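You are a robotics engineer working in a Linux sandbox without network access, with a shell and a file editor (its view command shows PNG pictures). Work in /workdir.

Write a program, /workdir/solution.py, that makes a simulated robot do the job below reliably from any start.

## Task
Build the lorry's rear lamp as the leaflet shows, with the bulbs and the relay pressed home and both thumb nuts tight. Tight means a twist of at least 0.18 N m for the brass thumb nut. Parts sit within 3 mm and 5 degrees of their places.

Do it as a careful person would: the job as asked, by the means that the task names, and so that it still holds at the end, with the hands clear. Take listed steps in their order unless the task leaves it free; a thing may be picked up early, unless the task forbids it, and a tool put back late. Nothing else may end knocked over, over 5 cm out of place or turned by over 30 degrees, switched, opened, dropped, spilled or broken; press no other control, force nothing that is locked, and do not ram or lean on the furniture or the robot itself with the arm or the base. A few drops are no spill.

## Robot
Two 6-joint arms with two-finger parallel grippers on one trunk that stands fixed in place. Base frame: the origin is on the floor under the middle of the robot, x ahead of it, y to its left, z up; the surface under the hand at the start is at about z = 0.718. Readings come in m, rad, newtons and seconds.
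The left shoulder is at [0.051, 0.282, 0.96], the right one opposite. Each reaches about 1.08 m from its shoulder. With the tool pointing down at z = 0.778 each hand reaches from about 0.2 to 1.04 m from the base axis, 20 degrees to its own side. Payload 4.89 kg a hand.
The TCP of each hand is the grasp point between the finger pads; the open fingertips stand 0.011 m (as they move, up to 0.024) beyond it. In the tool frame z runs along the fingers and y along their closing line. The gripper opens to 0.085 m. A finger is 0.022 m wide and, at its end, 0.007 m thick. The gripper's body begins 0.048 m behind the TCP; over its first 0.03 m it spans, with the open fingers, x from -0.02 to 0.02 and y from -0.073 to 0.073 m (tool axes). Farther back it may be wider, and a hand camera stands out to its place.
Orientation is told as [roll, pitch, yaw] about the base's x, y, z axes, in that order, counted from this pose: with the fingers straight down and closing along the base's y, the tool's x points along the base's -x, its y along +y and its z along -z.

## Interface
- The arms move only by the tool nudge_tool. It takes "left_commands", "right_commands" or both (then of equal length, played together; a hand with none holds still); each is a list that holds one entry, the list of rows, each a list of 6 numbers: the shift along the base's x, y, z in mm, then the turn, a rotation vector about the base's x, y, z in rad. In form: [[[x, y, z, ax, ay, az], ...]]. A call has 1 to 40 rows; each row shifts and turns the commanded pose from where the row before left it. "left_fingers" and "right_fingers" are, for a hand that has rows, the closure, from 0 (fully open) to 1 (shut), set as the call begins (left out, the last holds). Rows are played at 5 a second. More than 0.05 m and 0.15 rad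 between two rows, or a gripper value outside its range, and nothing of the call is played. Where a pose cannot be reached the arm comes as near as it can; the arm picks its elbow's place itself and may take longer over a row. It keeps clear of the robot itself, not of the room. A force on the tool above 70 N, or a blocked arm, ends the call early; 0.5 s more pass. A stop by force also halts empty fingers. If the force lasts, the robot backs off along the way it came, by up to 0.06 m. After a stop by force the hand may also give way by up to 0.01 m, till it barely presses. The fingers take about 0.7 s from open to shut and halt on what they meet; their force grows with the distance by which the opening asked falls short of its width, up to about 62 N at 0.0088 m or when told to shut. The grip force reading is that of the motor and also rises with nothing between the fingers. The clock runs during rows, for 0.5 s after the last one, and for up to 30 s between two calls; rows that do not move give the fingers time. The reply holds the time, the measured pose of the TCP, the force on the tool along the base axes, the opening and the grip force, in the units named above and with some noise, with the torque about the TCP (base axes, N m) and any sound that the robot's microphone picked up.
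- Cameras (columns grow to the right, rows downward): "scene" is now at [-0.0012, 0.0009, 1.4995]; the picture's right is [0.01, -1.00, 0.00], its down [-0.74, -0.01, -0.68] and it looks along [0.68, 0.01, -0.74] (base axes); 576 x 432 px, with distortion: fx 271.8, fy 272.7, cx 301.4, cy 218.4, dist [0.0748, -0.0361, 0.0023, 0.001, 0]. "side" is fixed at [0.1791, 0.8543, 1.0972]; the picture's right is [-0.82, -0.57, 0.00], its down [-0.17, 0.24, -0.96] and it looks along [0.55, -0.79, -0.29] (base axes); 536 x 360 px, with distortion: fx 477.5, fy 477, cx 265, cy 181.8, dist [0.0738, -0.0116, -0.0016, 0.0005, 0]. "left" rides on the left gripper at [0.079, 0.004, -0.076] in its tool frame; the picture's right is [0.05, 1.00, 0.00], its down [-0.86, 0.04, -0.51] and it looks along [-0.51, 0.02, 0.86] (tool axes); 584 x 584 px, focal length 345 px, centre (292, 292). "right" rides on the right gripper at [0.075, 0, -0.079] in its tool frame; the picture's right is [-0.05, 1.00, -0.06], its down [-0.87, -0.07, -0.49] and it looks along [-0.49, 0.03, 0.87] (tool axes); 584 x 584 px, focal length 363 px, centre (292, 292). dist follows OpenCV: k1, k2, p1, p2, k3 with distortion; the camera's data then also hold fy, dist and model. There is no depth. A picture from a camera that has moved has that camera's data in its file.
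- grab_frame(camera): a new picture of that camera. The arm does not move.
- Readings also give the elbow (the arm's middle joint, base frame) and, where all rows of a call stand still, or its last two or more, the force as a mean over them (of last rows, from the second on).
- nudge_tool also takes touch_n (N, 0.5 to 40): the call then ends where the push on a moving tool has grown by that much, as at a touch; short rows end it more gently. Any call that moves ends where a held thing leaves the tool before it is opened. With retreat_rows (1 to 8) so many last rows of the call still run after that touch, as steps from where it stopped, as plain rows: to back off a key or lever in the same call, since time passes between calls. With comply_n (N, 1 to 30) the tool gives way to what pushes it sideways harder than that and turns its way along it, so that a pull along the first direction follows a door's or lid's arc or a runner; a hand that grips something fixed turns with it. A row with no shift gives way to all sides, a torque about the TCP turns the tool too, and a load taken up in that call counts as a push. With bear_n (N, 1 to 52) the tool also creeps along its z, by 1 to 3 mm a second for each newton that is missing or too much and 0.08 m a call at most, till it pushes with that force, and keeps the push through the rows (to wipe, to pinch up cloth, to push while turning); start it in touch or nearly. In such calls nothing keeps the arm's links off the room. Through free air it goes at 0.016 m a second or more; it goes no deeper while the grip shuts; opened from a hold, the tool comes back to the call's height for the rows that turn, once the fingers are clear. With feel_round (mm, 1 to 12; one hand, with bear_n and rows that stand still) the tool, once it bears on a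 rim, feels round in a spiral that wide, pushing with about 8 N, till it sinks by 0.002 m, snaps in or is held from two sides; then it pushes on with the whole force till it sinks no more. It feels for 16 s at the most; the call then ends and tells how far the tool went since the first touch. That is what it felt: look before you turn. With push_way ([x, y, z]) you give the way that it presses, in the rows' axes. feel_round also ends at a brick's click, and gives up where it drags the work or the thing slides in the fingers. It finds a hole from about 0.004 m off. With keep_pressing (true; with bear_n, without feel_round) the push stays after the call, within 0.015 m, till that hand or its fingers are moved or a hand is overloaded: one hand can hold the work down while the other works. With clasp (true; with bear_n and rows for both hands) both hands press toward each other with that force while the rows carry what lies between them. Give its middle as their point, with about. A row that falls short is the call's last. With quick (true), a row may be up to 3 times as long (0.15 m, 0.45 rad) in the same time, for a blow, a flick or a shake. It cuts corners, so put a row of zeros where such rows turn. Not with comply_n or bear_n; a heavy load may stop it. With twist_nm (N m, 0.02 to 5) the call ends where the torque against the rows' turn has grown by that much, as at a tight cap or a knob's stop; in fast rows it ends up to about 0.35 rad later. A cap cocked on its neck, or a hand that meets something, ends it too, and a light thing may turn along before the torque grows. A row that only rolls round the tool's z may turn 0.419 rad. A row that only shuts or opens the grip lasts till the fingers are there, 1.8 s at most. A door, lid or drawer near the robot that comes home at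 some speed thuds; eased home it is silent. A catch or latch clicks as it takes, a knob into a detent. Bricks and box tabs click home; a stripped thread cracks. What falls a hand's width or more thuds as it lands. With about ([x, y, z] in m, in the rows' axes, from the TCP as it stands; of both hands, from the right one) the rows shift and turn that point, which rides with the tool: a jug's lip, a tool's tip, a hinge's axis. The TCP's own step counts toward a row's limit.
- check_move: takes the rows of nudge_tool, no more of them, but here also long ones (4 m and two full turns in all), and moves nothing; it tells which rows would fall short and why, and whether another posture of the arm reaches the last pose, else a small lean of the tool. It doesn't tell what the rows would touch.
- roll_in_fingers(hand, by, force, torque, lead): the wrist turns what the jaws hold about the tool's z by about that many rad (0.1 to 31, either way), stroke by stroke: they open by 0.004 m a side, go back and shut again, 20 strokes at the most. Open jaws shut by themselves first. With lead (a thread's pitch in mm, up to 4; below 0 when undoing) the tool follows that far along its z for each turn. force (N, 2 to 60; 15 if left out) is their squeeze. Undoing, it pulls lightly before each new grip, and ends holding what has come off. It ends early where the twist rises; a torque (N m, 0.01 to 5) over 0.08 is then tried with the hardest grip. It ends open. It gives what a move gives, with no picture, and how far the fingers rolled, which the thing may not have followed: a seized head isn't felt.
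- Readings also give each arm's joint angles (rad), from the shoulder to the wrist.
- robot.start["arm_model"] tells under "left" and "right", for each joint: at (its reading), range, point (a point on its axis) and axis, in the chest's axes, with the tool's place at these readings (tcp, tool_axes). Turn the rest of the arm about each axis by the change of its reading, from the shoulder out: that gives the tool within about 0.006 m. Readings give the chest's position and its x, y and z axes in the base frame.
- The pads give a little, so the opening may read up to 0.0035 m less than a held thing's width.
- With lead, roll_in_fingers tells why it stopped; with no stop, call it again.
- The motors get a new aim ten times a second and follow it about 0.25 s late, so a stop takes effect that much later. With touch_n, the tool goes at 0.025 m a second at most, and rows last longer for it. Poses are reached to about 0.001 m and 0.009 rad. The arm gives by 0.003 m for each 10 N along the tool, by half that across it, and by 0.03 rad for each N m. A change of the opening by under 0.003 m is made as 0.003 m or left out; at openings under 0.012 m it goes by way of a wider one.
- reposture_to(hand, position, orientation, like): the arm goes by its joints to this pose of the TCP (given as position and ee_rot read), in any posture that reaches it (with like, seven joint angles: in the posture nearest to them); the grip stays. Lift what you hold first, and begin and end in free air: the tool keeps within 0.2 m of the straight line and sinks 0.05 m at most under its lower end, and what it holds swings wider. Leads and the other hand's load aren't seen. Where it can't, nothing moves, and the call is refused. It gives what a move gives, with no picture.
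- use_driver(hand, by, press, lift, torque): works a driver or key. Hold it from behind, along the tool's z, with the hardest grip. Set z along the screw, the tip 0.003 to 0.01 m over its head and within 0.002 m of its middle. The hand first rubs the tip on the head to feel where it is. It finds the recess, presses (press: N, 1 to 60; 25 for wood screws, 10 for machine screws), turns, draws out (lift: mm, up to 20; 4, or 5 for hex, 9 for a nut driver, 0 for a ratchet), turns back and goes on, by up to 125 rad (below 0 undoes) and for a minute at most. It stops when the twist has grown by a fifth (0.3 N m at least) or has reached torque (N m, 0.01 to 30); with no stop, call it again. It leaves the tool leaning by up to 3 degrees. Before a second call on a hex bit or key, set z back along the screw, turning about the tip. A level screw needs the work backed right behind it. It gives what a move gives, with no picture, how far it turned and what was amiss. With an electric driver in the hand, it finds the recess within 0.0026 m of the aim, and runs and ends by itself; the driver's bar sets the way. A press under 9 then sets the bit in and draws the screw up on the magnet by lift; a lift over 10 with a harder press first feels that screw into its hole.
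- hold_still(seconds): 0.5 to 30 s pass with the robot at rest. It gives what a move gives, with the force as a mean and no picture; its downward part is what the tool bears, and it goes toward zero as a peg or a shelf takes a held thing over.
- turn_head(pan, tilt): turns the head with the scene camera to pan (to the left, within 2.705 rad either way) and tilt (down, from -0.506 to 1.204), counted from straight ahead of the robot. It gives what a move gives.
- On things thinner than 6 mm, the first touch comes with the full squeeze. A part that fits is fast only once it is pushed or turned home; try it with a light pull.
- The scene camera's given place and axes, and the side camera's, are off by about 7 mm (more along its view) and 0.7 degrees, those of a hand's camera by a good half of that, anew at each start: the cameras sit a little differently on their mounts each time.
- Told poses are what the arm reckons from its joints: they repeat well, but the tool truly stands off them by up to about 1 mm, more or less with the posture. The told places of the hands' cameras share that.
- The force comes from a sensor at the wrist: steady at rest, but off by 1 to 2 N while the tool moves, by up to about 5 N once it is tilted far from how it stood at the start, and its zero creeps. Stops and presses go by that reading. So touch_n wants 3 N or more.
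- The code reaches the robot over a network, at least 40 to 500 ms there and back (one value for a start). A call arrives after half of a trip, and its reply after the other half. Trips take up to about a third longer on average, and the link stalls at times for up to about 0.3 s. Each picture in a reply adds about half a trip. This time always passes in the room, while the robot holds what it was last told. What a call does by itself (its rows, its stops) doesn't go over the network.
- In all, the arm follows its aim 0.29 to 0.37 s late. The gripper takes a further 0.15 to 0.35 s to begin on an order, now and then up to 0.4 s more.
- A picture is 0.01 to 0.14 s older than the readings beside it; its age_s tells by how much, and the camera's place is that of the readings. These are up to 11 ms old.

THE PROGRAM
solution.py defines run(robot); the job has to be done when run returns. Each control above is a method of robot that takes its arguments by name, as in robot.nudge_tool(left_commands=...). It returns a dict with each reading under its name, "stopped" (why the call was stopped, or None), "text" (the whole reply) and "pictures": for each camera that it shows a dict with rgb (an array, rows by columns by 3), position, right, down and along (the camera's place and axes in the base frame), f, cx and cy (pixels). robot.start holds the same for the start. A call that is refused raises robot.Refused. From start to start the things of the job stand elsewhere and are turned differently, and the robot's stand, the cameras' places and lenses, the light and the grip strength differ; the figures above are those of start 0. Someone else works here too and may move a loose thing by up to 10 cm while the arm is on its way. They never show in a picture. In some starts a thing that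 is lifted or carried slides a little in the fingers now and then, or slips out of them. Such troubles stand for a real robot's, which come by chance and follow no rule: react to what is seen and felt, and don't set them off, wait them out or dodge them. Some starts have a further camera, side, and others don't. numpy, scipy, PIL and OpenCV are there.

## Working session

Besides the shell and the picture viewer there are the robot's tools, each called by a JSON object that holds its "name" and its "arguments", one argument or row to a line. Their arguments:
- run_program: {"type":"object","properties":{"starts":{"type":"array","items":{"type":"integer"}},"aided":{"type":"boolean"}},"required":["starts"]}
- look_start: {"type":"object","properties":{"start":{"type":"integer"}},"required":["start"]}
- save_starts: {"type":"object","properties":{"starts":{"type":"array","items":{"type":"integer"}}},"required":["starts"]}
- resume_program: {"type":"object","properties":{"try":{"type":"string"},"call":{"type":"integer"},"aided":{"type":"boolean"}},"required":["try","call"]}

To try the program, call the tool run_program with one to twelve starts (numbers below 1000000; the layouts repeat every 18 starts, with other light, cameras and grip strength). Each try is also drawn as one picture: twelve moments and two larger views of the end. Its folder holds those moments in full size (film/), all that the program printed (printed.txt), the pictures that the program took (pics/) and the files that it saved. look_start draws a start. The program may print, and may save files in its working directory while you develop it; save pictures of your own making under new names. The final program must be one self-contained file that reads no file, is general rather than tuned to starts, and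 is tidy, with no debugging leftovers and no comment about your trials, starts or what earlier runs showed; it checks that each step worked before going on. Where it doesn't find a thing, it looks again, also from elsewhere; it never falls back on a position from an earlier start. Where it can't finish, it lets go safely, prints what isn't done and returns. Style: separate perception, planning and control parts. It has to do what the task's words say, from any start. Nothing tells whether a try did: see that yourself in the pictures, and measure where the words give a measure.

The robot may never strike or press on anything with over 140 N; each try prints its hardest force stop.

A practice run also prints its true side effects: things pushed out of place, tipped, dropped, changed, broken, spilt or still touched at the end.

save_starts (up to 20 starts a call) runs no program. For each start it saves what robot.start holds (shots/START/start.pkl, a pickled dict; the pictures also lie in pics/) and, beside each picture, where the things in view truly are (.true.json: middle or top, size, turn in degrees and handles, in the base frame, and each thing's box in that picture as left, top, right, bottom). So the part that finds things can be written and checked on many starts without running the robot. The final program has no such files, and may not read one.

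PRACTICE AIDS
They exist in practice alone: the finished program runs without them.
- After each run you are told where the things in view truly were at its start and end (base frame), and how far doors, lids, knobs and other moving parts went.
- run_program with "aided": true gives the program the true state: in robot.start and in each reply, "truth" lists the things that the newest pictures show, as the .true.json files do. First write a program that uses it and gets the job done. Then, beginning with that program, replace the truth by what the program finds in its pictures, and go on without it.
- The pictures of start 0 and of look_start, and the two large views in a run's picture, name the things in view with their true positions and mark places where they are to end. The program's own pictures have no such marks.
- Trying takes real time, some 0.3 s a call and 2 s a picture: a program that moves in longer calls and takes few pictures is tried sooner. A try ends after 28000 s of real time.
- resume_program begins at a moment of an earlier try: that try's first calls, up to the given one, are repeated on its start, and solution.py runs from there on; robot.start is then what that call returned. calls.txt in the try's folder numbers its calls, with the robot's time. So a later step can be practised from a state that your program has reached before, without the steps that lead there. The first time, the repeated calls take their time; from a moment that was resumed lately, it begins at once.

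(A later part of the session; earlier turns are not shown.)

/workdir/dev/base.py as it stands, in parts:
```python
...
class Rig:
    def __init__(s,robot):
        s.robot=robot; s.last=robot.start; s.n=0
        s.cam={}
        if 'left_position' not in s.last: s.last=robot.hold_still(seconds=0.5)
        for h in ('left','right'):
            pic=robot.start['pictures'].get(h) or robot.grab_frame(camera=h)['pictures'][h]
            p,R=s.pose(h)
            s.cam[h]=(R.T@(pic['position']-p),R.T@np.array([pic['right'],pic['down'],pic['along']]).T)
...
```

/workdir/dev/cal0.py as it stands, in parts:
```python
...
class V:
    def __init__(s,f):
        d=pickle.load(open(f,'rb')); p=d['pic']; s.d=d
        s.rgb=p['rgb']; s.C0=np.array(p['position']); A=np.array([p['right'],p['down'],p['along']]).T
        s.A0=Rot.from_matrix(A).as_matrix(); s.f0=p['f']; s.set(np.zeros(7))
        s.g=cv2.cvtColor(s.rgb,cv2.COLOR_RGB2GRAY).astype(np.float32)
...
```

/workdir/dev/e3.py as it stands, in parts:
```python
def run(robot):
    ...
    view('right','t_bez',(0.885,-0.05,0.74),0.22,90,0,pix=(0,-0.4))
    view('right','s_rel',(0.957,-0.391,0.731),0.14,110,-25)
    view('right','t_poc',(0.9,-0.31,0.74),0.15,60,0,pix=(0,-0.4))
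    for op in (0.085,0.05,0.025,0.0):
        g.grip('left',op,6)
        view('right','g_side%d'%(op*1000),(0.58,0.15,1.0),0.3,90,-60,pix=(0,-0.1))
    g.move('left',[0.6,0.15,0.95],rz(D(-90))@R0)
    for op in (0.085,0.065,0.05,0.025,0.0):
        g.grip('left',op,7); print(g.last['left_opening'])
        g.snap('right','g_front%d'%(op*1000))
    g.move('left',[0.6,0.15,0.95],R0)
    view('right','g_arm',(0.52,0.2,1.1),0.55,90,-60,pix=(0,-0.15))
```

View /workdir/pics/m.png

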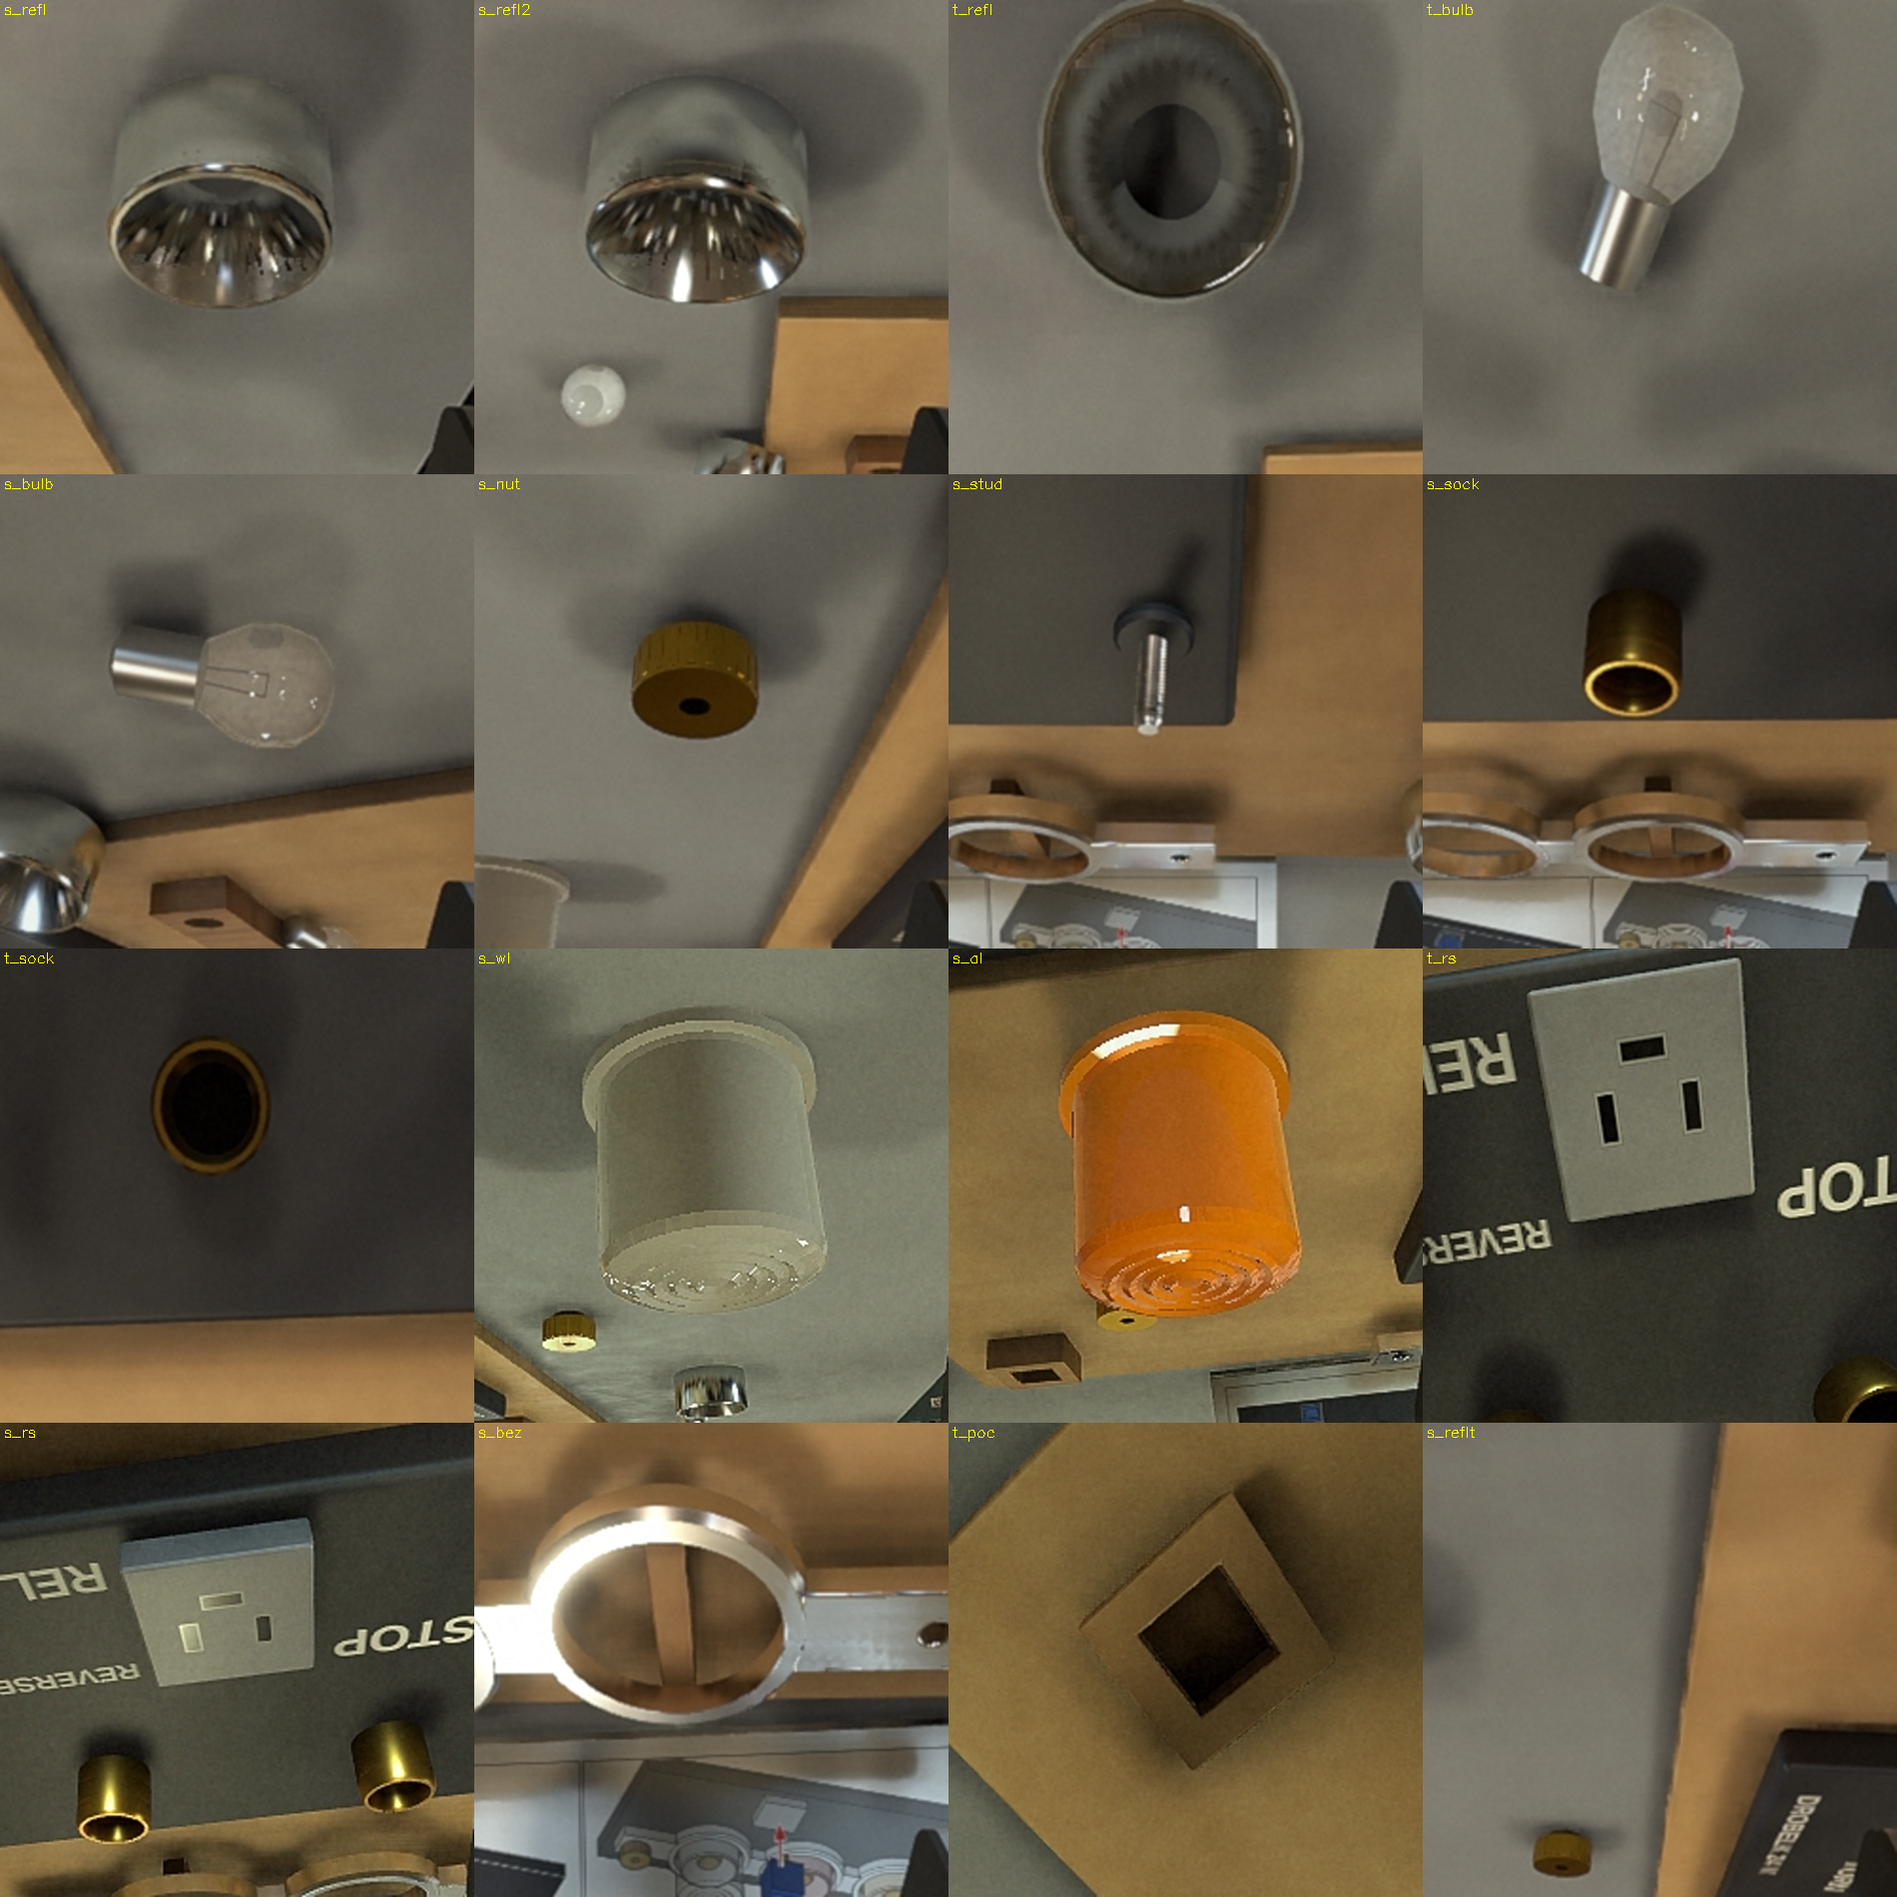

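View /workdir/pics/m2.png

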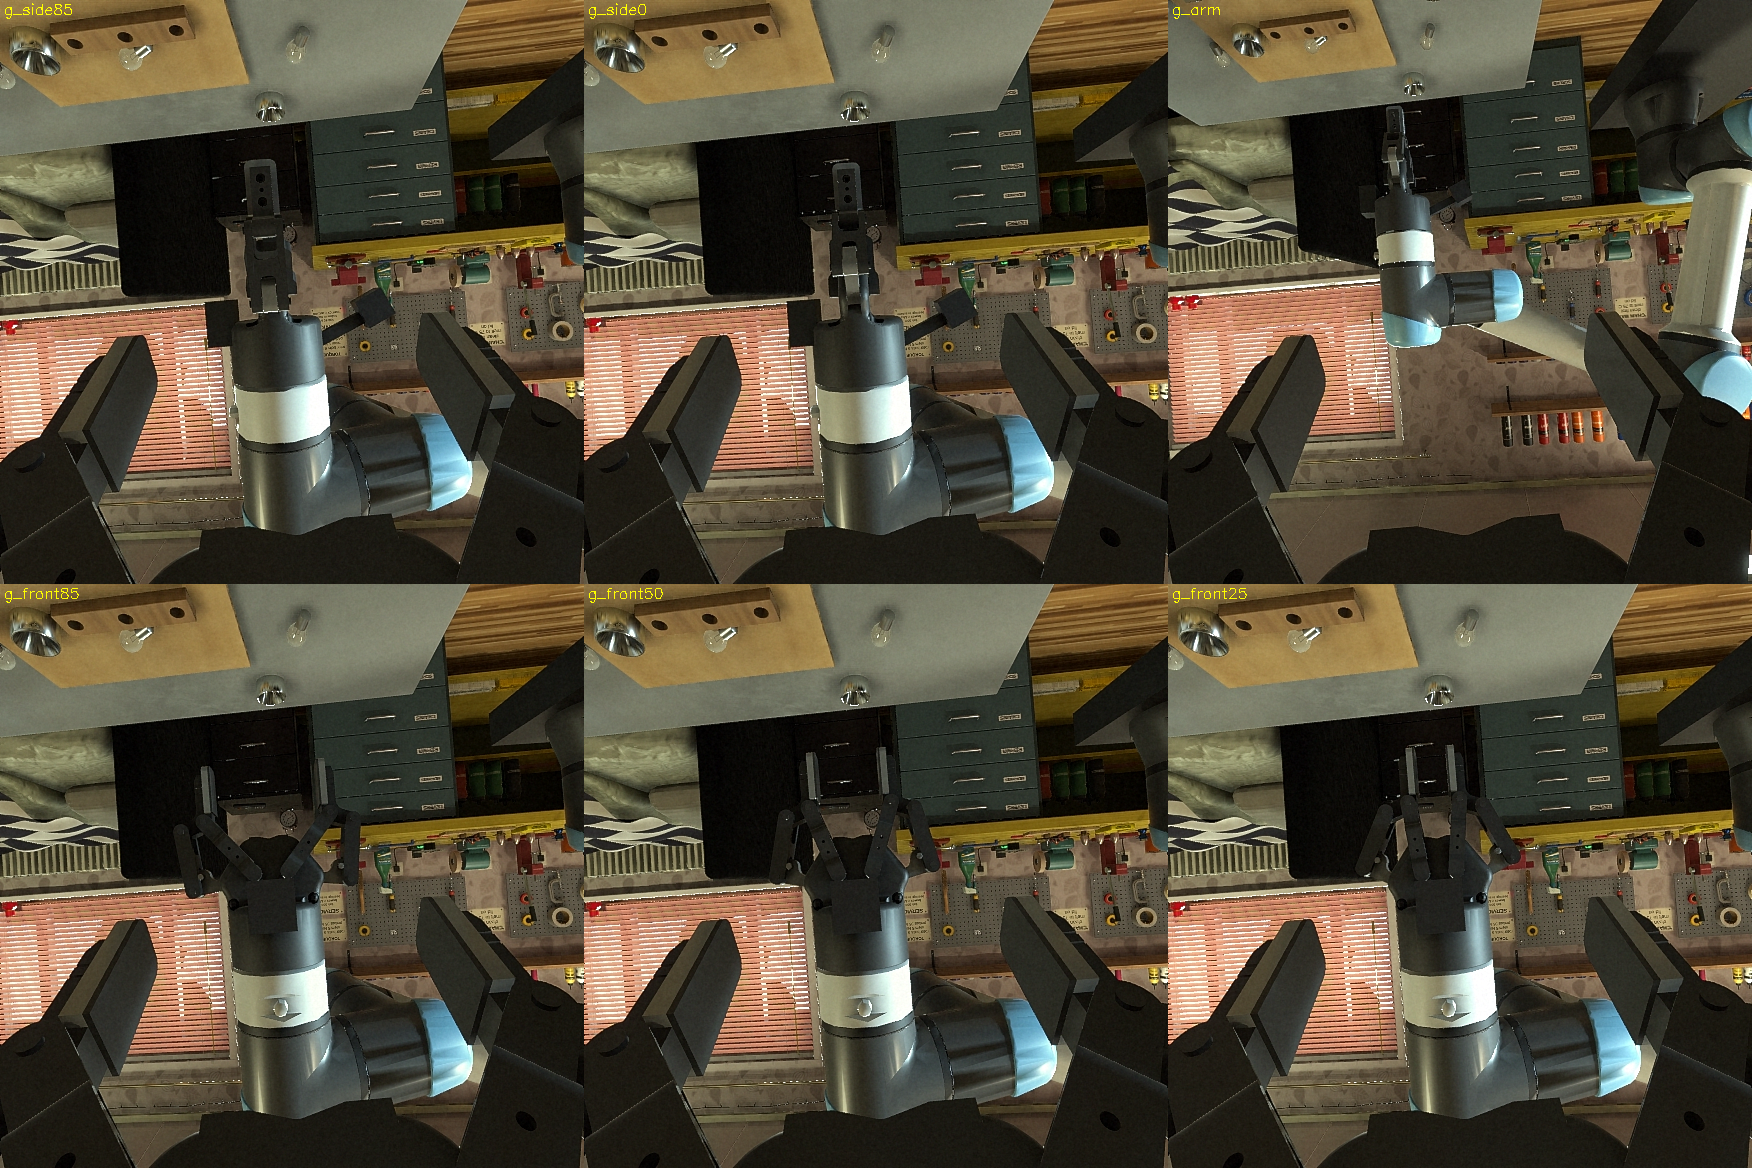

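```bash
mkdir -p /workdir/src; cd /workdir; cat > src/a_head.py <<'E'
"""Builds the lorry's rear lamp: reflectors, bulbs, lenses, bezel, thumb nuts, relay.

The file has five parts: geometry and the kit's shapes, perception, planning, control and the job.
Lengths are metres; the kit's drawings are in millimetres and are scaled to the kit as it is seen.
"""
import itertools

import cv2
import numpy as np
from scipy import ndimage
from scipy.spatial.transform import Rotation

MM = 0.001
DEG = np.pi / 180
EX, EY, EZ = np.eye(3)


# ======================================================================================
# Geometry
# ======================================================================================

def unit(v):
    return v / np.maximum(np.linalg.norm(v, axis=-1, keepdims=True), 1e-12)


def norm(v):
    return float(np.linalg.norm(v))


def flat(v):
    return np.asarray(v) * [1, 1, 0]


def heading(angle):
    return np.array([np.cos(angle), np.sin(angle), 0.0])


def bearing(v):
    return float(np.arctan2(v[1], v[0]))


def wrap(angle):
    return (angle + np.pi) % (2 * np.pi) - np.pi


def turn(rotvec):
    return cv2.Rodrigues(np.asarray(rotvec, float))[0]


def rotvec_of(matrix):
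    return Rotation.from_matrix(matrix).as_rotvec()


def angle_between(a, b):
    return float(np.arctan2(norm(np.cross(a, b)), np.dot(a, b)))


def swing(a, b):
    """The smallest rotation that takes direction a to direction b."""
    axis = np.cross(a, b)
    if norm(axis) < 1e-9:
        axis = np.cross(a, EX if abs(a[0]) < 0.9 else EY)
    return turn(unit(axis) * angle_between(a, b))


class Pose:
    """A place p and axes R (columns)."""

    def __init__(self, p=(0, 0, 0), R=np.eye(3)):
        self.p, self.R = np.array(p, float), np.array(R, float)

    x = property(lambda self: self.R[:, 0])
    y = property(lambda self: self.R[:, 1])
    z = property(lambda self: self.R[:, 2])

    def __matmul__(self, other):
        return Pose(self.p + self.R @ other.p, self.R @ other.R)

    def inverse(self):
        return Pose(-self.R.T @ self.p, self.R.T)

    def to_world(self, points):
        return np.asarray(points) @ self.R.T + self.p

    def to_local(self, points):
        return (np.asarray(points) - self.p) @ self.R

    def shifted(self, by):
        return Pose(self.p + by, self.R)

    def turned(self, R, about=None):
        about = self.p if about is None else about
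        return Pose(about + R @ (self.p - about), R @ self.R)
E
cat > src/c_edges.py <<'E'


# ======================================================================================
# Perception: pictures and the fitting of shapes to their edges
# ======================================================================================

def sample(image, uv):
    """Bilinear look-up at pixel places of any array shape; zero outside the image."""
    places = np.ascontiguousarray(uv, np.float32).reshape(-1, 2)
    count = len(places)
    places = np.pad(places, ((0, -count % 1024 or 1024 * (count == 0)), (0, 0)))
    values = cv2.remap(image, places.reshape(-1, 1024, 2), None, cv2.INTER_LINEAR)
    return values.reshape((-1,) + image.shape[2:])[:count].reshape(np.shape(uv)[:-1] + image.shape[2:])


def blur(image, sigma):
    return cv2.GaussianBlur(image, (0, 0), sigma) if sigma else image


def edge_field(rgb):
    """Sharp edges as (cos 2a, sin 2a) of their normal's angle a, near length 1 whatever their contrast."""
    r, g, b = np.moveaxis(rgb.astype(np.float32), 2, 0)
    xx = xy = yy = 0
    for channel in ((r + g + b) / 3, (r - b) / 2, (2 * g - r - b) / 4):
        band = blur(channel, 0.9) - 0.8 * blur(channel, 3.0)
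        gx, gy = (cv2.Scharr(band, cv2.CV_32F, i, 1 - i) / 32 for i in (1, 0))
        grain = np.hypot(np.percentile(np.hypot(gx, gy)[:len(gx) // 2], 40), 0.15) ** 2
        xx, xy, yy = xx + gx * gx / grain, xy + gx * gy / grain, yy + gy * gy / grain
    strength = (xx + yy).astype(np.float32)
    peak = cv2.dilate(strength, cv2.getStructuringElement(cv2.MORPH_ELLIPSE, (5, 5)))
    return (np.dstack([xx - yy, 2 * xy]) / (peak + 30)[..., None]).astype(np.float32)


class View:
    """One picture with its camera. `clear` is 1 where the hand's own fingers don't hide the room."""

    def __init__(self, picture, mount_error=Pose(), tool=None, opening=None):
        self.rgb = np.ascontiguousarray(picture["rgb"])
        axes = np.array([picture["right"], picture["down"], picture["along"]], float).T
        self.told = Pose(picture["position"], Rotation.from_matrix(axes).as_matrix())
        self.eye = self.told @ mount_error
        self.f = np.array([picture["f"], picture.get("fy", picture["f"])], float)
        self.centre = np.array([picture["cx"], picture["cy"]]) - 0.5
        self.distortion = picture.get("dist")
        self.tool, self.opening = tool, opening
        self.clear = np.zeros(self.rgb.shape[:2], np.uint8)
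        self._edges = {}
        self.mask_hand()

    def mask_hand(self):
        self.clear[3:-3, 3:-3] = 1
        if self.tool is not None:
            for piece in hand_pieces(self.opening):
                self.hide(self.tool.to_world(piece))

    def hide(self, points):
        """Leaves out the part of the picture that the hull of these points covers."""
        points = points[self.depth(points) > 0.01]
        if len(points) > 2:
            hull = cv2.convexHull(np.clip(self.project(points), -9000, 9000).round().astype(np.int32))
            cv2.fillConvexPoly(self.clear, hull, 0)

    def depth(self, points):
        return (points - self.eye.p) @ self.eye.z

    def project(self, points):
        q = self.eye.to_local(points)
        xy = q[..., :2] / np.maximum(q[..., 2:], 1e-4)
        if self.distortion is not None:
            r2 = np.minimum((xy * xy).sum(-1, keepdims=True), 2.5)
            xy = xy * (1 + self.distortion[0] * r2 + self.distortion[1] * r2 * r2)
        return xy * self.f + self.centre

    def sees(self, points):
        return sample(self.clear, self.project(points)) > 0

    def colours(self, points):
        return sample(self.rgb, self.project(points)).astype(np.float32)

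    def edges(self, spread=0.0):
        if spread not in self._edges:
            self._edges[spread] = (blur(self.edges(), spread) * np.float32(np.hypot(1, spread)) if spread
                                   else edge_field(self.rgb))
        return self._edges[spread]


class Outline:
    """The visible edges of a shape in one view: points in the room, their pixels and picture normals."""

    def __init__(self, shape, pose, view, spacing=2.5, whole=False):
        local, along = shape.edge_points(pose, view, spacing)
        points = pose.to_world(local)
        uv = view.project(points)
        tangent = unit(view.project(pose.to_world(local + 1e-4 * along)) - uv)
        keep = np.full(len(uv), True) if whole else sample(view.clear, uv) > 0
        self.view, self.share = view, keep.mean() if len(keep) else 0.0
        self.points, self.uv = points[keep], uv[keep]
        self.normal = tangent[keep][:, ::-1] * [1, -1]
        nx, ny = self.normal.T
        self.code = np.stack([nx * nx - ny * ny, 2 * nx * ny], -1).astype(np.float32)

    def evidence(self, uv, spread=0.0):
        return (sample(self.view.edges(spread), uv) * self.code).sum(-1)

    def pull(self):
        """Pixels along the normal for each metre that a point moves along the base axes."""
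        eye = self.view.eye
        q = eye.to_local(self.points)
        n = self.normal * self.view.f
        return np.column_stack([n, -(n * q[:, :2]).sum(1) / q[:, 2]]) / q[:, 2:] @ eye.R.T


def match(shape, pose, views):
    """How well the pictures' edges bear the shape out, from about 0 to 1."""
    lines = [line for line in (Outline(shape, pose, view) for view in views) if line.share > 0.25]
    if not lines:
        return 0.0
    return float(np.average([line.evidence(line.uv).mean() for line in lines], weights=[line.share for line in lines]))


def scan(shape, pose, views, shifts, spread=1.0, spacing=5.0):
    """The match for each of many small shifts of the pose."""
    total, weight = np.zeros(len(shifts)), np.full(len(shifts), 0.2)
    for view in views:
        line = Outline(shape, pose, view, spacing, whole=True)
        if len(line.uv):
            slopes = np.array([view.project(line.points + MM * axis) - line.uv for axis in np.eye(3)]) / MM
            uv = (shifts.astype(np.float32) @ slopes.reshape(3, -1).astype(np.float32)).reshape(len(shifts), -1, 2)
            uv += line.uv.astype(np.float32)
            seen = sample(view.clear, uv)
            total += (line.evidence(uv, spread) * seen).mean(1)
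            weight += seen.mean(1)
    return total / weight


def freedoms(shifts=(), turns=()):
    """Ways in which a fit may move a pose; each vector's length is how far it is expected to."""
    return np.array([np.r_[v, 0, 0, 0] for v in shifts] + [np.r_[0, 0, 0, v] for v in turns], float).T


def solve_on_edges(lines, jacobian, state, window):
    """One robust step for unknowns with unit priors: each outline point goes to its likeliest edge."""
    offsets = np.arange(-2.5 * window - 1, 2.5 * window + 1.1, 1.0)
    profile = np.hstack([line.evidence(line.uv + offsets[:, None, None] * line.normal) for line in lines]).T
    before, here, after = profile[:, :-2], profile[:, 1:-1], profile[:, 2:]
    height = np.where((here >= before) & (here > after) & (here > 0.1), here, 0)
    place = offsets[1:-1] + np.clip(0.5 * (after - before) / np.maximum(2 * here - before - after, 1e-6), -0.5, 0.5)
    rows, step = np.arange(len(profile)), np.zeros(len(state))
    for width in window * np.array([1.0, 0.8, 0.6, 0.5]):
        miss = place - (jacobian @ step)[:, None]
        liking = height / (1 + (miss / width) ** 2)
        best = liking.argmax(1)
        weighted = jacobian.T * liking[rows, best] ** 2 / (1 + window ** 2)
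        step = np.linalg.solve(weighted @ jacobian + np.eye(len(state)), weighted @ place[rows, best] - state)
    return step


def fit(shape, pose, views, free, windows=(3.0, 2.0, 1.3, 1.0), about=None):
    """Moves the pose within its freedoms until the outline lies on the edges. Gives the pose and its match."""
    start, state = pose, np.zeros(free.shape[1])
    about = pose.to_world(shape.middle) if about is None else about
    for window in windows:
        lines = [line for line in (Outline(shape, pose, view) for view in views) if len(line.uv) > 8]
        if not lines:
            return pose, 0.0
        pulls, points = np.vstack([line.pull() for line in lines]), np.vstack([line.points for line in lines])
        jacobian = np.hstack([pulls, np.cross(points - about - (free @ state)[:3], pulls)]) @ free
        state = state + solve_on_edges(lines, jacobian, state, window)
        twist = free @ state
        pose = start.turned(turn(twist[3:]), about).shifted(twist[:3])
    return pose, match(shape, pose, views)


def lattice(*reaches):
    """All sums of steps along the given (direction, reach, step) triples."""
    runs = [np.outer(np.arange(-int(reach / step), int(reach / step) + 1) * step, way) for way, reach, step in reaches]
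    total = np.zeros((1, 3))
    for run_ in runs:
        total = (total[:, None] + run_[None]).reshape(-1, 3)
    return total


def search(shape, guesses, views, shifts, free, tries=3, spread=1.0):
    """Scans round each guess, fits the best few and gives the best pose with its match."""
    peaks = []
    for guess in guesses:
        scores = scan(shape, guess, views, shifts, spread)
        peaks.append((scores.max(), guess.shifted(shifts[scores.argmax()])))
    peaks.sort(key=lambda peak: -peak[0])
    fits = [fit(shape, pose, views, free(pose) if callable(free) else free) for _, pose in peaks[:tries]]
    return max(fits, key=lambda found: found[1])
E
cat > src/b_shapes.py <<'E'


# ======================================================================================
# The kit and the hand as shapes
# ======================================================================================

def ring(radius, z, x=0.0, y=0.0, count=48):
    a = np.linspace(0, 2 * np.pi, count + 1)
    return np.column_stack([x + radius * np.cos(a), y + radius * np.sin(a), np.full(count + 1, float(z))])


def lathe(*profile):
    return np.vstack([ring(radius, z) for radius, z in profile])


def block(xs, ys, zs):
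    return np.array(list(itertools.product(xs, ys, zs)), float)


def oblong(x, y, half_x, half_y, z):
    return np.array([(x + i * half_x, y + j * half_y, z) for i, j in ((-1, -1), (1, -1), (1, 1), (-1, 1), (-1, -1))])


def rounded_block(half_x, half_y, low, high, radius):
    ball = unit(block((-1, -0.4, 0, 0.4, 1), (-1, -0.4, 0, 0.4, 1), (-1, -0.4, 0, 0.4, 1)))
    core = np.array([half_x, half_y, (high - low) / 2]) - radius
    return np.vstack([corner * core + radius * ball[(ball * corner >= 0).all(1)]
                      for corner in block((-1, 1), (-1, 1), (-1, 1))]) + EZ * (low + high) / 2


def inside_hull(hull, uv, margin):
    """Which pixels lie deeper than the margin inside a convex polygon."""
    sides = unit(np.roll(hull, -1, 0) - hull)
    inward = np.column_stack([-sides[:, 1], sides[:, 0]])
    return (uv @ inward.T - (hull * inward).sum(1)).min(1) > margin


class Shape:
    """Convex solids, which give a silhouette, and marks: edge lines that show from the side they face."""

    def __init__(self, size, solids=(), marks=(), middle=(0, 0, 0)):
        self.solids = [np.asarray(solid, float) * size for solid in solids]
        self.marks = [(np.asarray(line, float) * size, facing) for line, facing in marks]
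        self.middle = np.array(middle, float) * size

    def edge_points(self, pose, view, spacing):
        """Points about `spacing` pixels apart on the edges, and the edges' directions, in the shape's axes."""
        eye = pose.to_local(view.eye.p)
        lines, hulls = [], []
        for solid in self.solids:
            uv = view.project(pose.to_world(solid))
            order = cv2.convexHull(uv.astype(np.float32), returnPoints=False)[:, 0]
            hulls.append(uv[order])
            lines.append(solid[np.r_[order, order[0]]])
        lines += [line for line, facing in self.marks if unit(eye - line.mean(0)) @ facing > 0.12]
        points, directions = [np.zeros((0, 3))], [np.zeros((0, 3))]
        for index, line in enumerate(lines):
            uv = view.project(pose.to_world(line))
            length = np.r_[0, np.cumsum(np.minimum(np.linalg.norm(np.diff(uv, axis=0), axis=1), 900) + 1e-9)]
            at = np.interp(np.arange(spacing / 2, length[-1], spacing), length, np.arange(len(line)))
            piece = np.minimum(at.astype(int), len(line) - 2)
            along = line[piece + 1] - line[piece]
            here = line[piece] + along * (at - piece)[:, None]
            keep = np.full(len(here), True)
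            if index < len(hulls) and len(hulls) > 1:
                pixels = view.project(pose.to_world(here))
                for hull in hulls[:index] + hulls[index + 1:]:
                    keep &= ~inside_hull(hull, pixels, 0.0)
            points.append(here[keep])
            directions.append(unit(along[keep]))
        return np.vstack(points), np.vstack(directions)


def fingertip(opening):
    """How far the fingertips stand beyond the TCP."""
    return np.sqrt(0.05715 ** 2 - (opening / 2 - 0.0056) ** 2) - 0.0332


def hand_pieces(opening):
    """Convex pieces that cover the fingers and the palm, in tool axes."""
    half, tip = opening / 2, fingertip(opening)
    pieces = [block((-0.022, 0.022), (-0.05, 0.05), (-0.075, -0.05))]
    for side in (1, -1):
        pad = block((-0.0125, 0.0125), (half - 0.001, half + 0.009), (tip - 0.04, tip + 0.0015))
        back = block((-0.009, 0.009), (half + 0.015,), (tip - 0.04, tip - 0.008))
        link = np.vstack([block((-0.021, 0.021), (half - 0.002, half + 0.034), (tip - 0.037, tip - 0.05)),
                          block((-0.021, 0.021), (0.008, 0.075), (-0.075,))])
        pieces += [np.vstack([pad, back]) * [1, side, 1], link * [1, side, 1]]
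    return pieces
E
cat > dev/lib.py <<'E'
import glob,pickle,sys,os
for _f in sorted(glob.glob('/workdir/src/[a-y]_*.py')): exec(compile(open(_f).read(),_f,'exec'))
np.set_printoptions(precision=2,suppress=True,linewidth=200)
R0=np.diag([-1.,1.,-1.])
CAL=pickle.load(open('/workdir/dev/cal.pkl','rb'))
def mount(e): return Pose(e[:3]*1e-3,turn(e[3:6]*1e-3))
def load(f,h,m=Pose()):
    d=pickle.load(open(f,'rb')); l=d['last']
    v=View(d['pic'],m,Pose(l[h+'_position'],Rotation.from_euler('xyz',l[h+'_ee_rot']).as_matrix()@R0),l[h+'_opening']); v.d=d
    return v
def draw(view,items,zoom=3,size=None,label='',mask=False):
    """crop round first item with outline dots"""
    lines=[Outline(s,p,view,5) for s,p in items]
    uv=np.vstack([l.uv for l in lines]+[view.project(items[0][1].p)[None]]); c=(uv.min(0)+uv.max(0))/2; r=np.ptp(uv,axis=0).max()/2*1.15+8
    W=size or int(2*r*zoom); z=W/(2*r)
    M=np.array([[z,0,W/2-c[0]*z],[0,z,W/2-c[1]*z]]); src=view.rgb[:,:,::-1].copy()
    if mask: src[...,2]=np.where(view.clear>0,src[...,2],np.minimum(src[...,2].astype(int)+50,255))
    im=cv2.warpAffine(src,M,(W,W),flags=cv2.INTER_CUBIC)
    for l in lines:
        for p,e in zip(l.uv,l.evidence(l.uv)):
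            q=(M@np.r_[p,1]*16).round().astype(int); cv2.circle(im,tuple(q),18,(0,255,0) if e>0.4 else (255,0,255),-1,cv2.LINE_AA,4)
    cv2.putText(im,label,(3,14),0,.5,(0,255,255),1,cv2.LINE_AA)
    return im
def sheet(ims,cols,out='/workdir/pics/m.png'):
    ims=list(ims); H=max(i.shape[0] for i in ims);W=max(i.shape[1] for i in ims)
    ims=[cv2.copyMakeBorder(i,0,H-i.shape[0],0,W-i.shape[1],cv2.BORDER_CONSTANT) for i in ims]
    while len(ims)%cols: ims.append(np.zeros_like(ims[0]))
    cv2.imwrite(out,np.vstack([np.hstack(ims[i:i+cols]) for i in range(0,len(ims),cols)]))
E
cat > dev/m1.py <<'E'
exec(open('/workdir/dev/lib.py').read())
from scipy.optimize import minimize
def tune(make,x0,views,steps=None,spreads=(2,1,0)):
    x=np.array(x0,float)
    for sp in spreads:
        def cost(x):
            s,p=make(x); ls=[Outline(s,p,v,2.0) for v in views]
            return -np.mean([l.evidence(l.uv,sp).mean() for l in ls if len(l.uv)>10])
        r=minimize(cost,x,method='Nelder-Mead',options=dict(initial_simplex=np.vstack([x,x+np.eye(len(x))*(0.3+0.3*sp)]),xatol=0.02,fatol=1e-4,maxfev=500)); x=r.x
    return x,-r.fun
if __name__=='__main__':
  for st,h in ((0,'right'),(0,'left'),(7,'left'),(12,'left')):
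    m=mount(CAL[st,h]); vs=[load(f'runs/004_start{st}/cal_{h}{i}.pkl',h,m) for i in range(10)]
    H=[t for v in vs for t in v.d['truth'] if 'housing' in t['name']][0]
    sc=H['size'][0]/0.32; c=np.array(H['centre']);c[2]=H['foot_top_z'][0]+0.016*sc
    mk=lambda x:(Shape(MM,[rounded_block(x[4],x[5],-x[6],0,1.5)]),Pose(c+x[:3]*MM,turn(EZ*(H['yaw']+x[3]/3)*DEG)))
    x,s=tune(mk,[0,0,0,0,160*sc,64*sc,16*sc],vs); print(st,h,'plate',x,s, x[4]/160,sc)
    P=mk(x)[1]; sc=x[4]/160; print('  z',P.p[2]*1000)
    k=MM*sc
    for X in (-80,0,80):
        x,s=tune(lambda x:(Shape(k,[],[(ring(x[3],x[2],x[0],x[1]),EZ),(ring(x[4],x[2],x[0],x[1]),EZ)]),P),[X,24,19,9.8,7.8],vs); print('  socket',x,s)
    for X in (-143,143):
        x,s=tune(lambda x:(Shape(k,[lathe((x[3],4),(x[3],x[2]-3),(x[3]-.8,x[2]))+[x[0],x[1],0]]),P),[X,24,25,3],vs); print('  stud',x,s)
    x,s=tune(lambda x:(Shape(k,[],[(oblong(x[0],x[1],x[3],x[4],x[2]),EZ)]),P),[40,-40,8,17,17],vs); print('  rsock',x,s)
    z=x[2]; cx,cy=x[:2]
    for g in ([cx-7,cy+2,1,3.5],[cx+7,cy+2,1,3.5],[cx,cy-7,3.5,1]):
        x,s=tune(lambda x:(Shape(k,[],[(oblong(*x[:4],x[4]),EZ)]),P),g+[z],vs,spreads=(0.7,0)); print('  slot',x,s)
E
time python3 dev/m1.py
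```

```text
0 right plate [  0.25  -0.8   -1.16  -0.12 156.52  62.59  13.08] 0.7660061120986938 0.978244548591842 0.978125
  z 741.494416913184
  socket [-77.46  23.2   18.87   8.14   8.15] 0.6027119159698486
  socket [ 0.12 23.2  18.62  8.05  8.04] 0.672588050365448
  socket [77.68 23.19 18.37  7.99  7.99] 0.6902708411216736
  stud [-141.25   21.33   25.78    0.89] 0.565674901008606
  stud [142.01  23.52  26.32   2.74] 0.4172375500202179
  rsock [ 38.78 -40.84   8.37  17.31  17.51] 0.7040745615959167
  slot [ 31.64 -38.9    1.1    3.41   9.15] 0.6509624123573303
  slot [ 46.2  -38.85   1.14   3.37   9.23] 0.6503163576126099
  slot [ 38.87 -48.03   3.42   1.14   9.07] 0.639983057975769
0 left plate [  0.19  -0.22  -1.98   0.36 156.46  62.52  12.41] 0.8056014776229858 0.9778520705556748 0.978125
  z 740.6683843505448
  socket [-77.65  23.27  18.4    7.84   7.83] 0.7316873669624329
  socket [-1.01 24.08 17.73  8.93  8.94] 0.5760995745658875
  socket [78.62 23.61 18.62  8.87  8.83] 0.5596029758453369
  stud [-140.65   21.83   25.94    0.38] 0.45894038677215576
  stud [142.05  23.46  25.88   2.82] 0.4959929287433624
  rsock [ 38.63 -40.75   8.31  17.38  17.52] 0.725246787071228
  slot [ 31.5  -38.74   1.02   3.16   9.08] 0.6432759165763855
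  slot [ 46.2  -38.59   0.99   2.92   8.76] 0.651866614818573
  slot [ 38.95 -48.03   2.94   0.89   9.27] 0.6341457366943359
7 left plate [ -0.1   -0.3   -1.13   0.24 162.47  64.93  14.26] 0.7663065195083618 1.0154156882531242 1.01875
  z 741.1746755580212
  socket [-77.75  23.21  18.22   7.94   7.94] 0.663447916507721
  socket [-0.06 23.22 18.34  7.95  7.95] 0.7390807867050171
  socket [77.61 23.11 18.71  8.02  8.04] 0.6203097701072693
  stud [-140.9    21.91   24.71    0.36] 0.45896852016448975
  stud [141.95  21.7   23.42   1.01] 0.6159560680389404
  rsock [ 38.69 -40.9    8.11  17.36  17.55] 0.7411947250366211
  slot [ 31.53 -38.84   1.04   3.1    9.01] 0.6476907730102539
  slot [ 46.13 -38.93   1.09   3.19   8.9 ] 0.6450532078742981
  slot [ 38.85 -48.14   3.21   1.01   8.93] 0.6337794065475464
12 left plate [  0.13   0.79  -1.59   0.41 156.7   62.61  12.89] 0.7730499505996704 0.9793758099046572 0.98125
  z 736.1099522990532
  socket [-78.81  23.76  17.99   8.86   8.9 ] 0.5734241604804993
  socket [ 0.49 24.26 18.92  8.88  8.88] 0.5930889248847961
  socket [78.64 23.41 18.69  8.86  8.86] 0.5890361070632935
  stud [-140.72   21.92   26.34    0.39] 0.4659271240234375
  stud [142.52  23.4   25.34   2.87] 0.5016626715660095
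  rsock [ 38.71 -40.84   8.27  17.38  17.42] 0.7019073963165283
  slot [ 31.56 -38.77   1.01   3.14   9.01] 0.642930269241333
  slot [ 46.22 -38.84   1.02   3.23   8.89] 0.6424825191497803
  slot [ 38.87 -48.01   3.15   0.99   9.05] 0.648585855960846
real	0m41.373s
user	0m41.181s
sys	0m0.222s
```

```bash
cd /workdir; cat > dev/m2.py <<'E'
__name__='x'
exec(open('/workdir/dev/m1.py').read())
k=MM*0.9485
ML,MR=mount(CAL[0,'left']),mount(CAL[0,'right'])
L3=lambda n:load(f'runs/003_start0/{n}.pkl','left',ML); L5=lambda n:load(f'runs/005_start0/{n}.pkl','left',ML)
R3=lambda n:load(f'runs/003_start0/{n}.pkl','right',MR); R5=lambda n:load(f'runs/005_start0/{n}.pkl','right',MR)
def plane(v,P,x0,x1,y0,y1,W=620,label=''):
    n=W/(x1-x0); Hh=int((y1-y0)*n)
    X,Y=np.meshgrid(x0+np.arange(W)/n,y1-np.arange(Hh)/n)
    uv=v.project(P.to_world(np.stack([X,Y,0*X],-1)*k)).astype(np.float32)
    im=cv2.remap(v.rgb[:,:,::-1].copy(),uv,None,cv2.INTER_CUBIC); o=im.copy()
    for x in range(int(np.ceil(x0/5))*5,int(x1)+1,5):
        cv2.line(o,(round((x-x0)*n),0),(round((x-x0)*n),Hh),(255,255,0),1)
        if x%10==0: cv2.putText(im,str(x),(round((x-x0)*n)+2,Hh-4),0,.4,(0,255,255))
    for y in range(int(np.ceil(y0/5))*5,int(y1)+1,5):
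        cv2.line(o,(0,round((y1-y)*n)),(W,round((y1-y)*n)),(255,255,0),1)
        if y%10==0: cv2.putText(im,str(y),(2,round((y1-y)*n)-2),0,.4,(0,255,255))
    cv2.putText(im,label,(30,14),0,.5,(0,255,255))
    return cv2.addWeighted(im,0.8,o,0.2,0)
def facing(v,p):
    d=unit(flat(v.eye.p-p)); return Pose(p,np.array([np.cross(EZ,d),EZ,d]).T)
XY=freedoms([5*MM*EX,5*MM*EY]); XYZ=freedoms(5*MM*np.eye(3)); SH=lattice((EX,3*MM,MM/2),(EY,3*MM,MM/2))
if len(sys.argv)>1:
    ims=[]
    refl=Shape(k,[lathe((24.8,0),(24.8,26))],[(ring(24.8,26),EZ),(ring(23.4,26),EZ)])
    vs=[L5('s_refl'),L5('s_refl2'),L5('t_refl')]; P,s=search(refl,[Pose((0.588,0.426,0.718))],vs,SH,XYZ); print('refl',P.p*1000,s)
    print(tune(lambda x:(Shape(k,[],[(ring(x[0],x[1]),EZ)]),P),[11,5],[vs[2]]))
    v=L3('refl'); P2,s=search(refl,[Pose((0.844,0.259,0.7265))],[v],SH,XY);print(s,tune(lambda x:(Shape(k,[],[(ring(x[0],x[1]),EZ)]),P2),[11,5],[v]))
    ims+=[plane(vs[2],P.shifted(EZ*26*k),-30,30,-30,30,label='refl top')]
    nut=Shape(k,[lathe((13,5),(13,15))],[(ring(13,15),EZ),(ring(3.2,15),EZ)])
    vs=[L5('s_nut'),L3('nut')]; P,s=search(nut,[Pose((0.6,0.041,0.718))],vs,SH,XYZ); print('nut',P.p*1000,s)
    print(tune(lambda x:(Shape(k,[lathe((x[0],x[1]),(x[0],15))],[(ring(x[2],15),EZ)]),P),[13,5,3.2],vs))
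    v=R5('s_wl'); ims+=[plane(v,facing(v,P.p),-20,20,-10,30,label='nut side')]
    def lens(x): return Shape(k,[lathe((x[0],0),(x[0],x[1])),lathe((x[2],x[1]),(x[2],x[3]),(x[4],x[5]),(8,56))])
    x0=[31.6,3,27.5,49,24,54]
    for nm,p,vs in (('amber',(0.709,-0.231,0.727),[R5('s_al'),R5('t_al'),R3('al')]),):
        P,s=search(lens(x0),[Pose(p)],vs,SH,XYZ)
        x,s=tune(lambda x:(lens(x),P.shifted(x[6:]*MM)),x0+[0,0,0],vs); P=P.shifted(x[6:]*MM); print(nm,P.p*1000,x,s)
        ims+=[draw(vs[0],[(lens(x),P)],size=620),plane(vs[1],P.shifted(EZ*56*k),-35,35,-35,35)]
    v=L3('wl'); P,s=search(lens(x),[Pose((0.535,-0.123,0.718))],[v],SH,XY); print('white',s); ims+=[plane(v,P.shifted(EZ*56*k),-35,35,-35,35)]
    prof=[(7.5,17.5),(12,25),(13,33),(11.5,40),(8,44.5),(1,47)]
    bulb=Shape(k,[lathe((6.5,0),(7.6,1),(7.6,18)),lathe(*prof)],middle=(0,0,25))
    vs=[L5('t_bulb'),L5('s_bulb')]
    gs=[]
    for a in np.arange(0,360,10)*DEG:
        R=turn(EZ*a)@turn(EY*80*DEG); gs.append(Pose(np.array([0.548,0.291,0.728])-R[:,2]*23.5*k,R))
    P,s=search(bulb,gs,vs,SH,lambda p:freedoms(3*MM*np.eye(3),[.2*p.x,.2*p.y])); print('bulb',P.p*1000,P.z,s,np.degrees(np.arcsin(P.z[2])))
    for v in vs:
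        d=v.eye.p-P.p; x=unit(np.cross(P.z,d)); ims+=[plane(v,Pose(P.p,np.array([x,P.z,np.cross(x,P.z)]).T),-27,27,-4,50)]
    rel=Shape(k,[rounded_block(14,14,0,29,1.5)],middle=(0,0,14))
    vs=[R3('rel1'),R3('rel2'),R3('rel3'),R3('rel0')]; gs=[]
    for a in np.arange(-90,0,10)*DEG:
        R=turn(EZ*a)@turn(-EY*90*DEG); gs.append(Pose(np.array([0.957,-0.391,0.7315])-R[:,2]*8.5*k,R))
    P,s=search(rel,gs,vs,SH,freedoms(3*MM*np.eye(3),[.2*EZ])); print('relay',P.p*1000,P.z,s)
    x,s=tune(lambda x:(Shape(k,[rounded_block(x[0],x[1],x[2],x[3],x[4])]),P),[14,14,0,29,1.5],vs); print(x,s)
    ims+=[plane(v,Pose(P.p+EZ*dz*k,np.array([np.cross(P.z,EZ),P.z,EZ]).T),-25,25,-17,33) for v,dz in ((vs[2],7.5),(vs[1],3))]
    sheet(ims,3)
E
time python3 dev/m2.py 1
```

```text
refl [587.73 426.2  717.17] 0.3677613432453872
(array([ 11.93, -16.18]), np.float64(0.5432104468345642))
0.5352144241333008 (array([10.65,  0.97]), np.float64(0.6917762160301208))
nut [600.08  41.07 717.71] 0.6054648756980896
(array([12.92,  4.32,  3.18]), np.float64(0.6619881391525269))
amber [ 708.98 -231.71  726.93] [31.3   4.47 27.46 53.39 21.17 56.69 -0.36 -0.17 -2.22] 0.7447664141654968
white 0.7588095664978027
bulb [545.53 270.13 721.54] [0.18 0.94 0.27] 0.3847623432383818 15.822782153566456
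relay [ 962.66 -398.65  732.38] [-0.66  0.75  0.  ] 0.551779180765152
[13.84 13.96 -0.27 29.61  2.01] 0.6389463543891907
real	0m3.353s
user	0m3.424s
sys	0m0.147s
```

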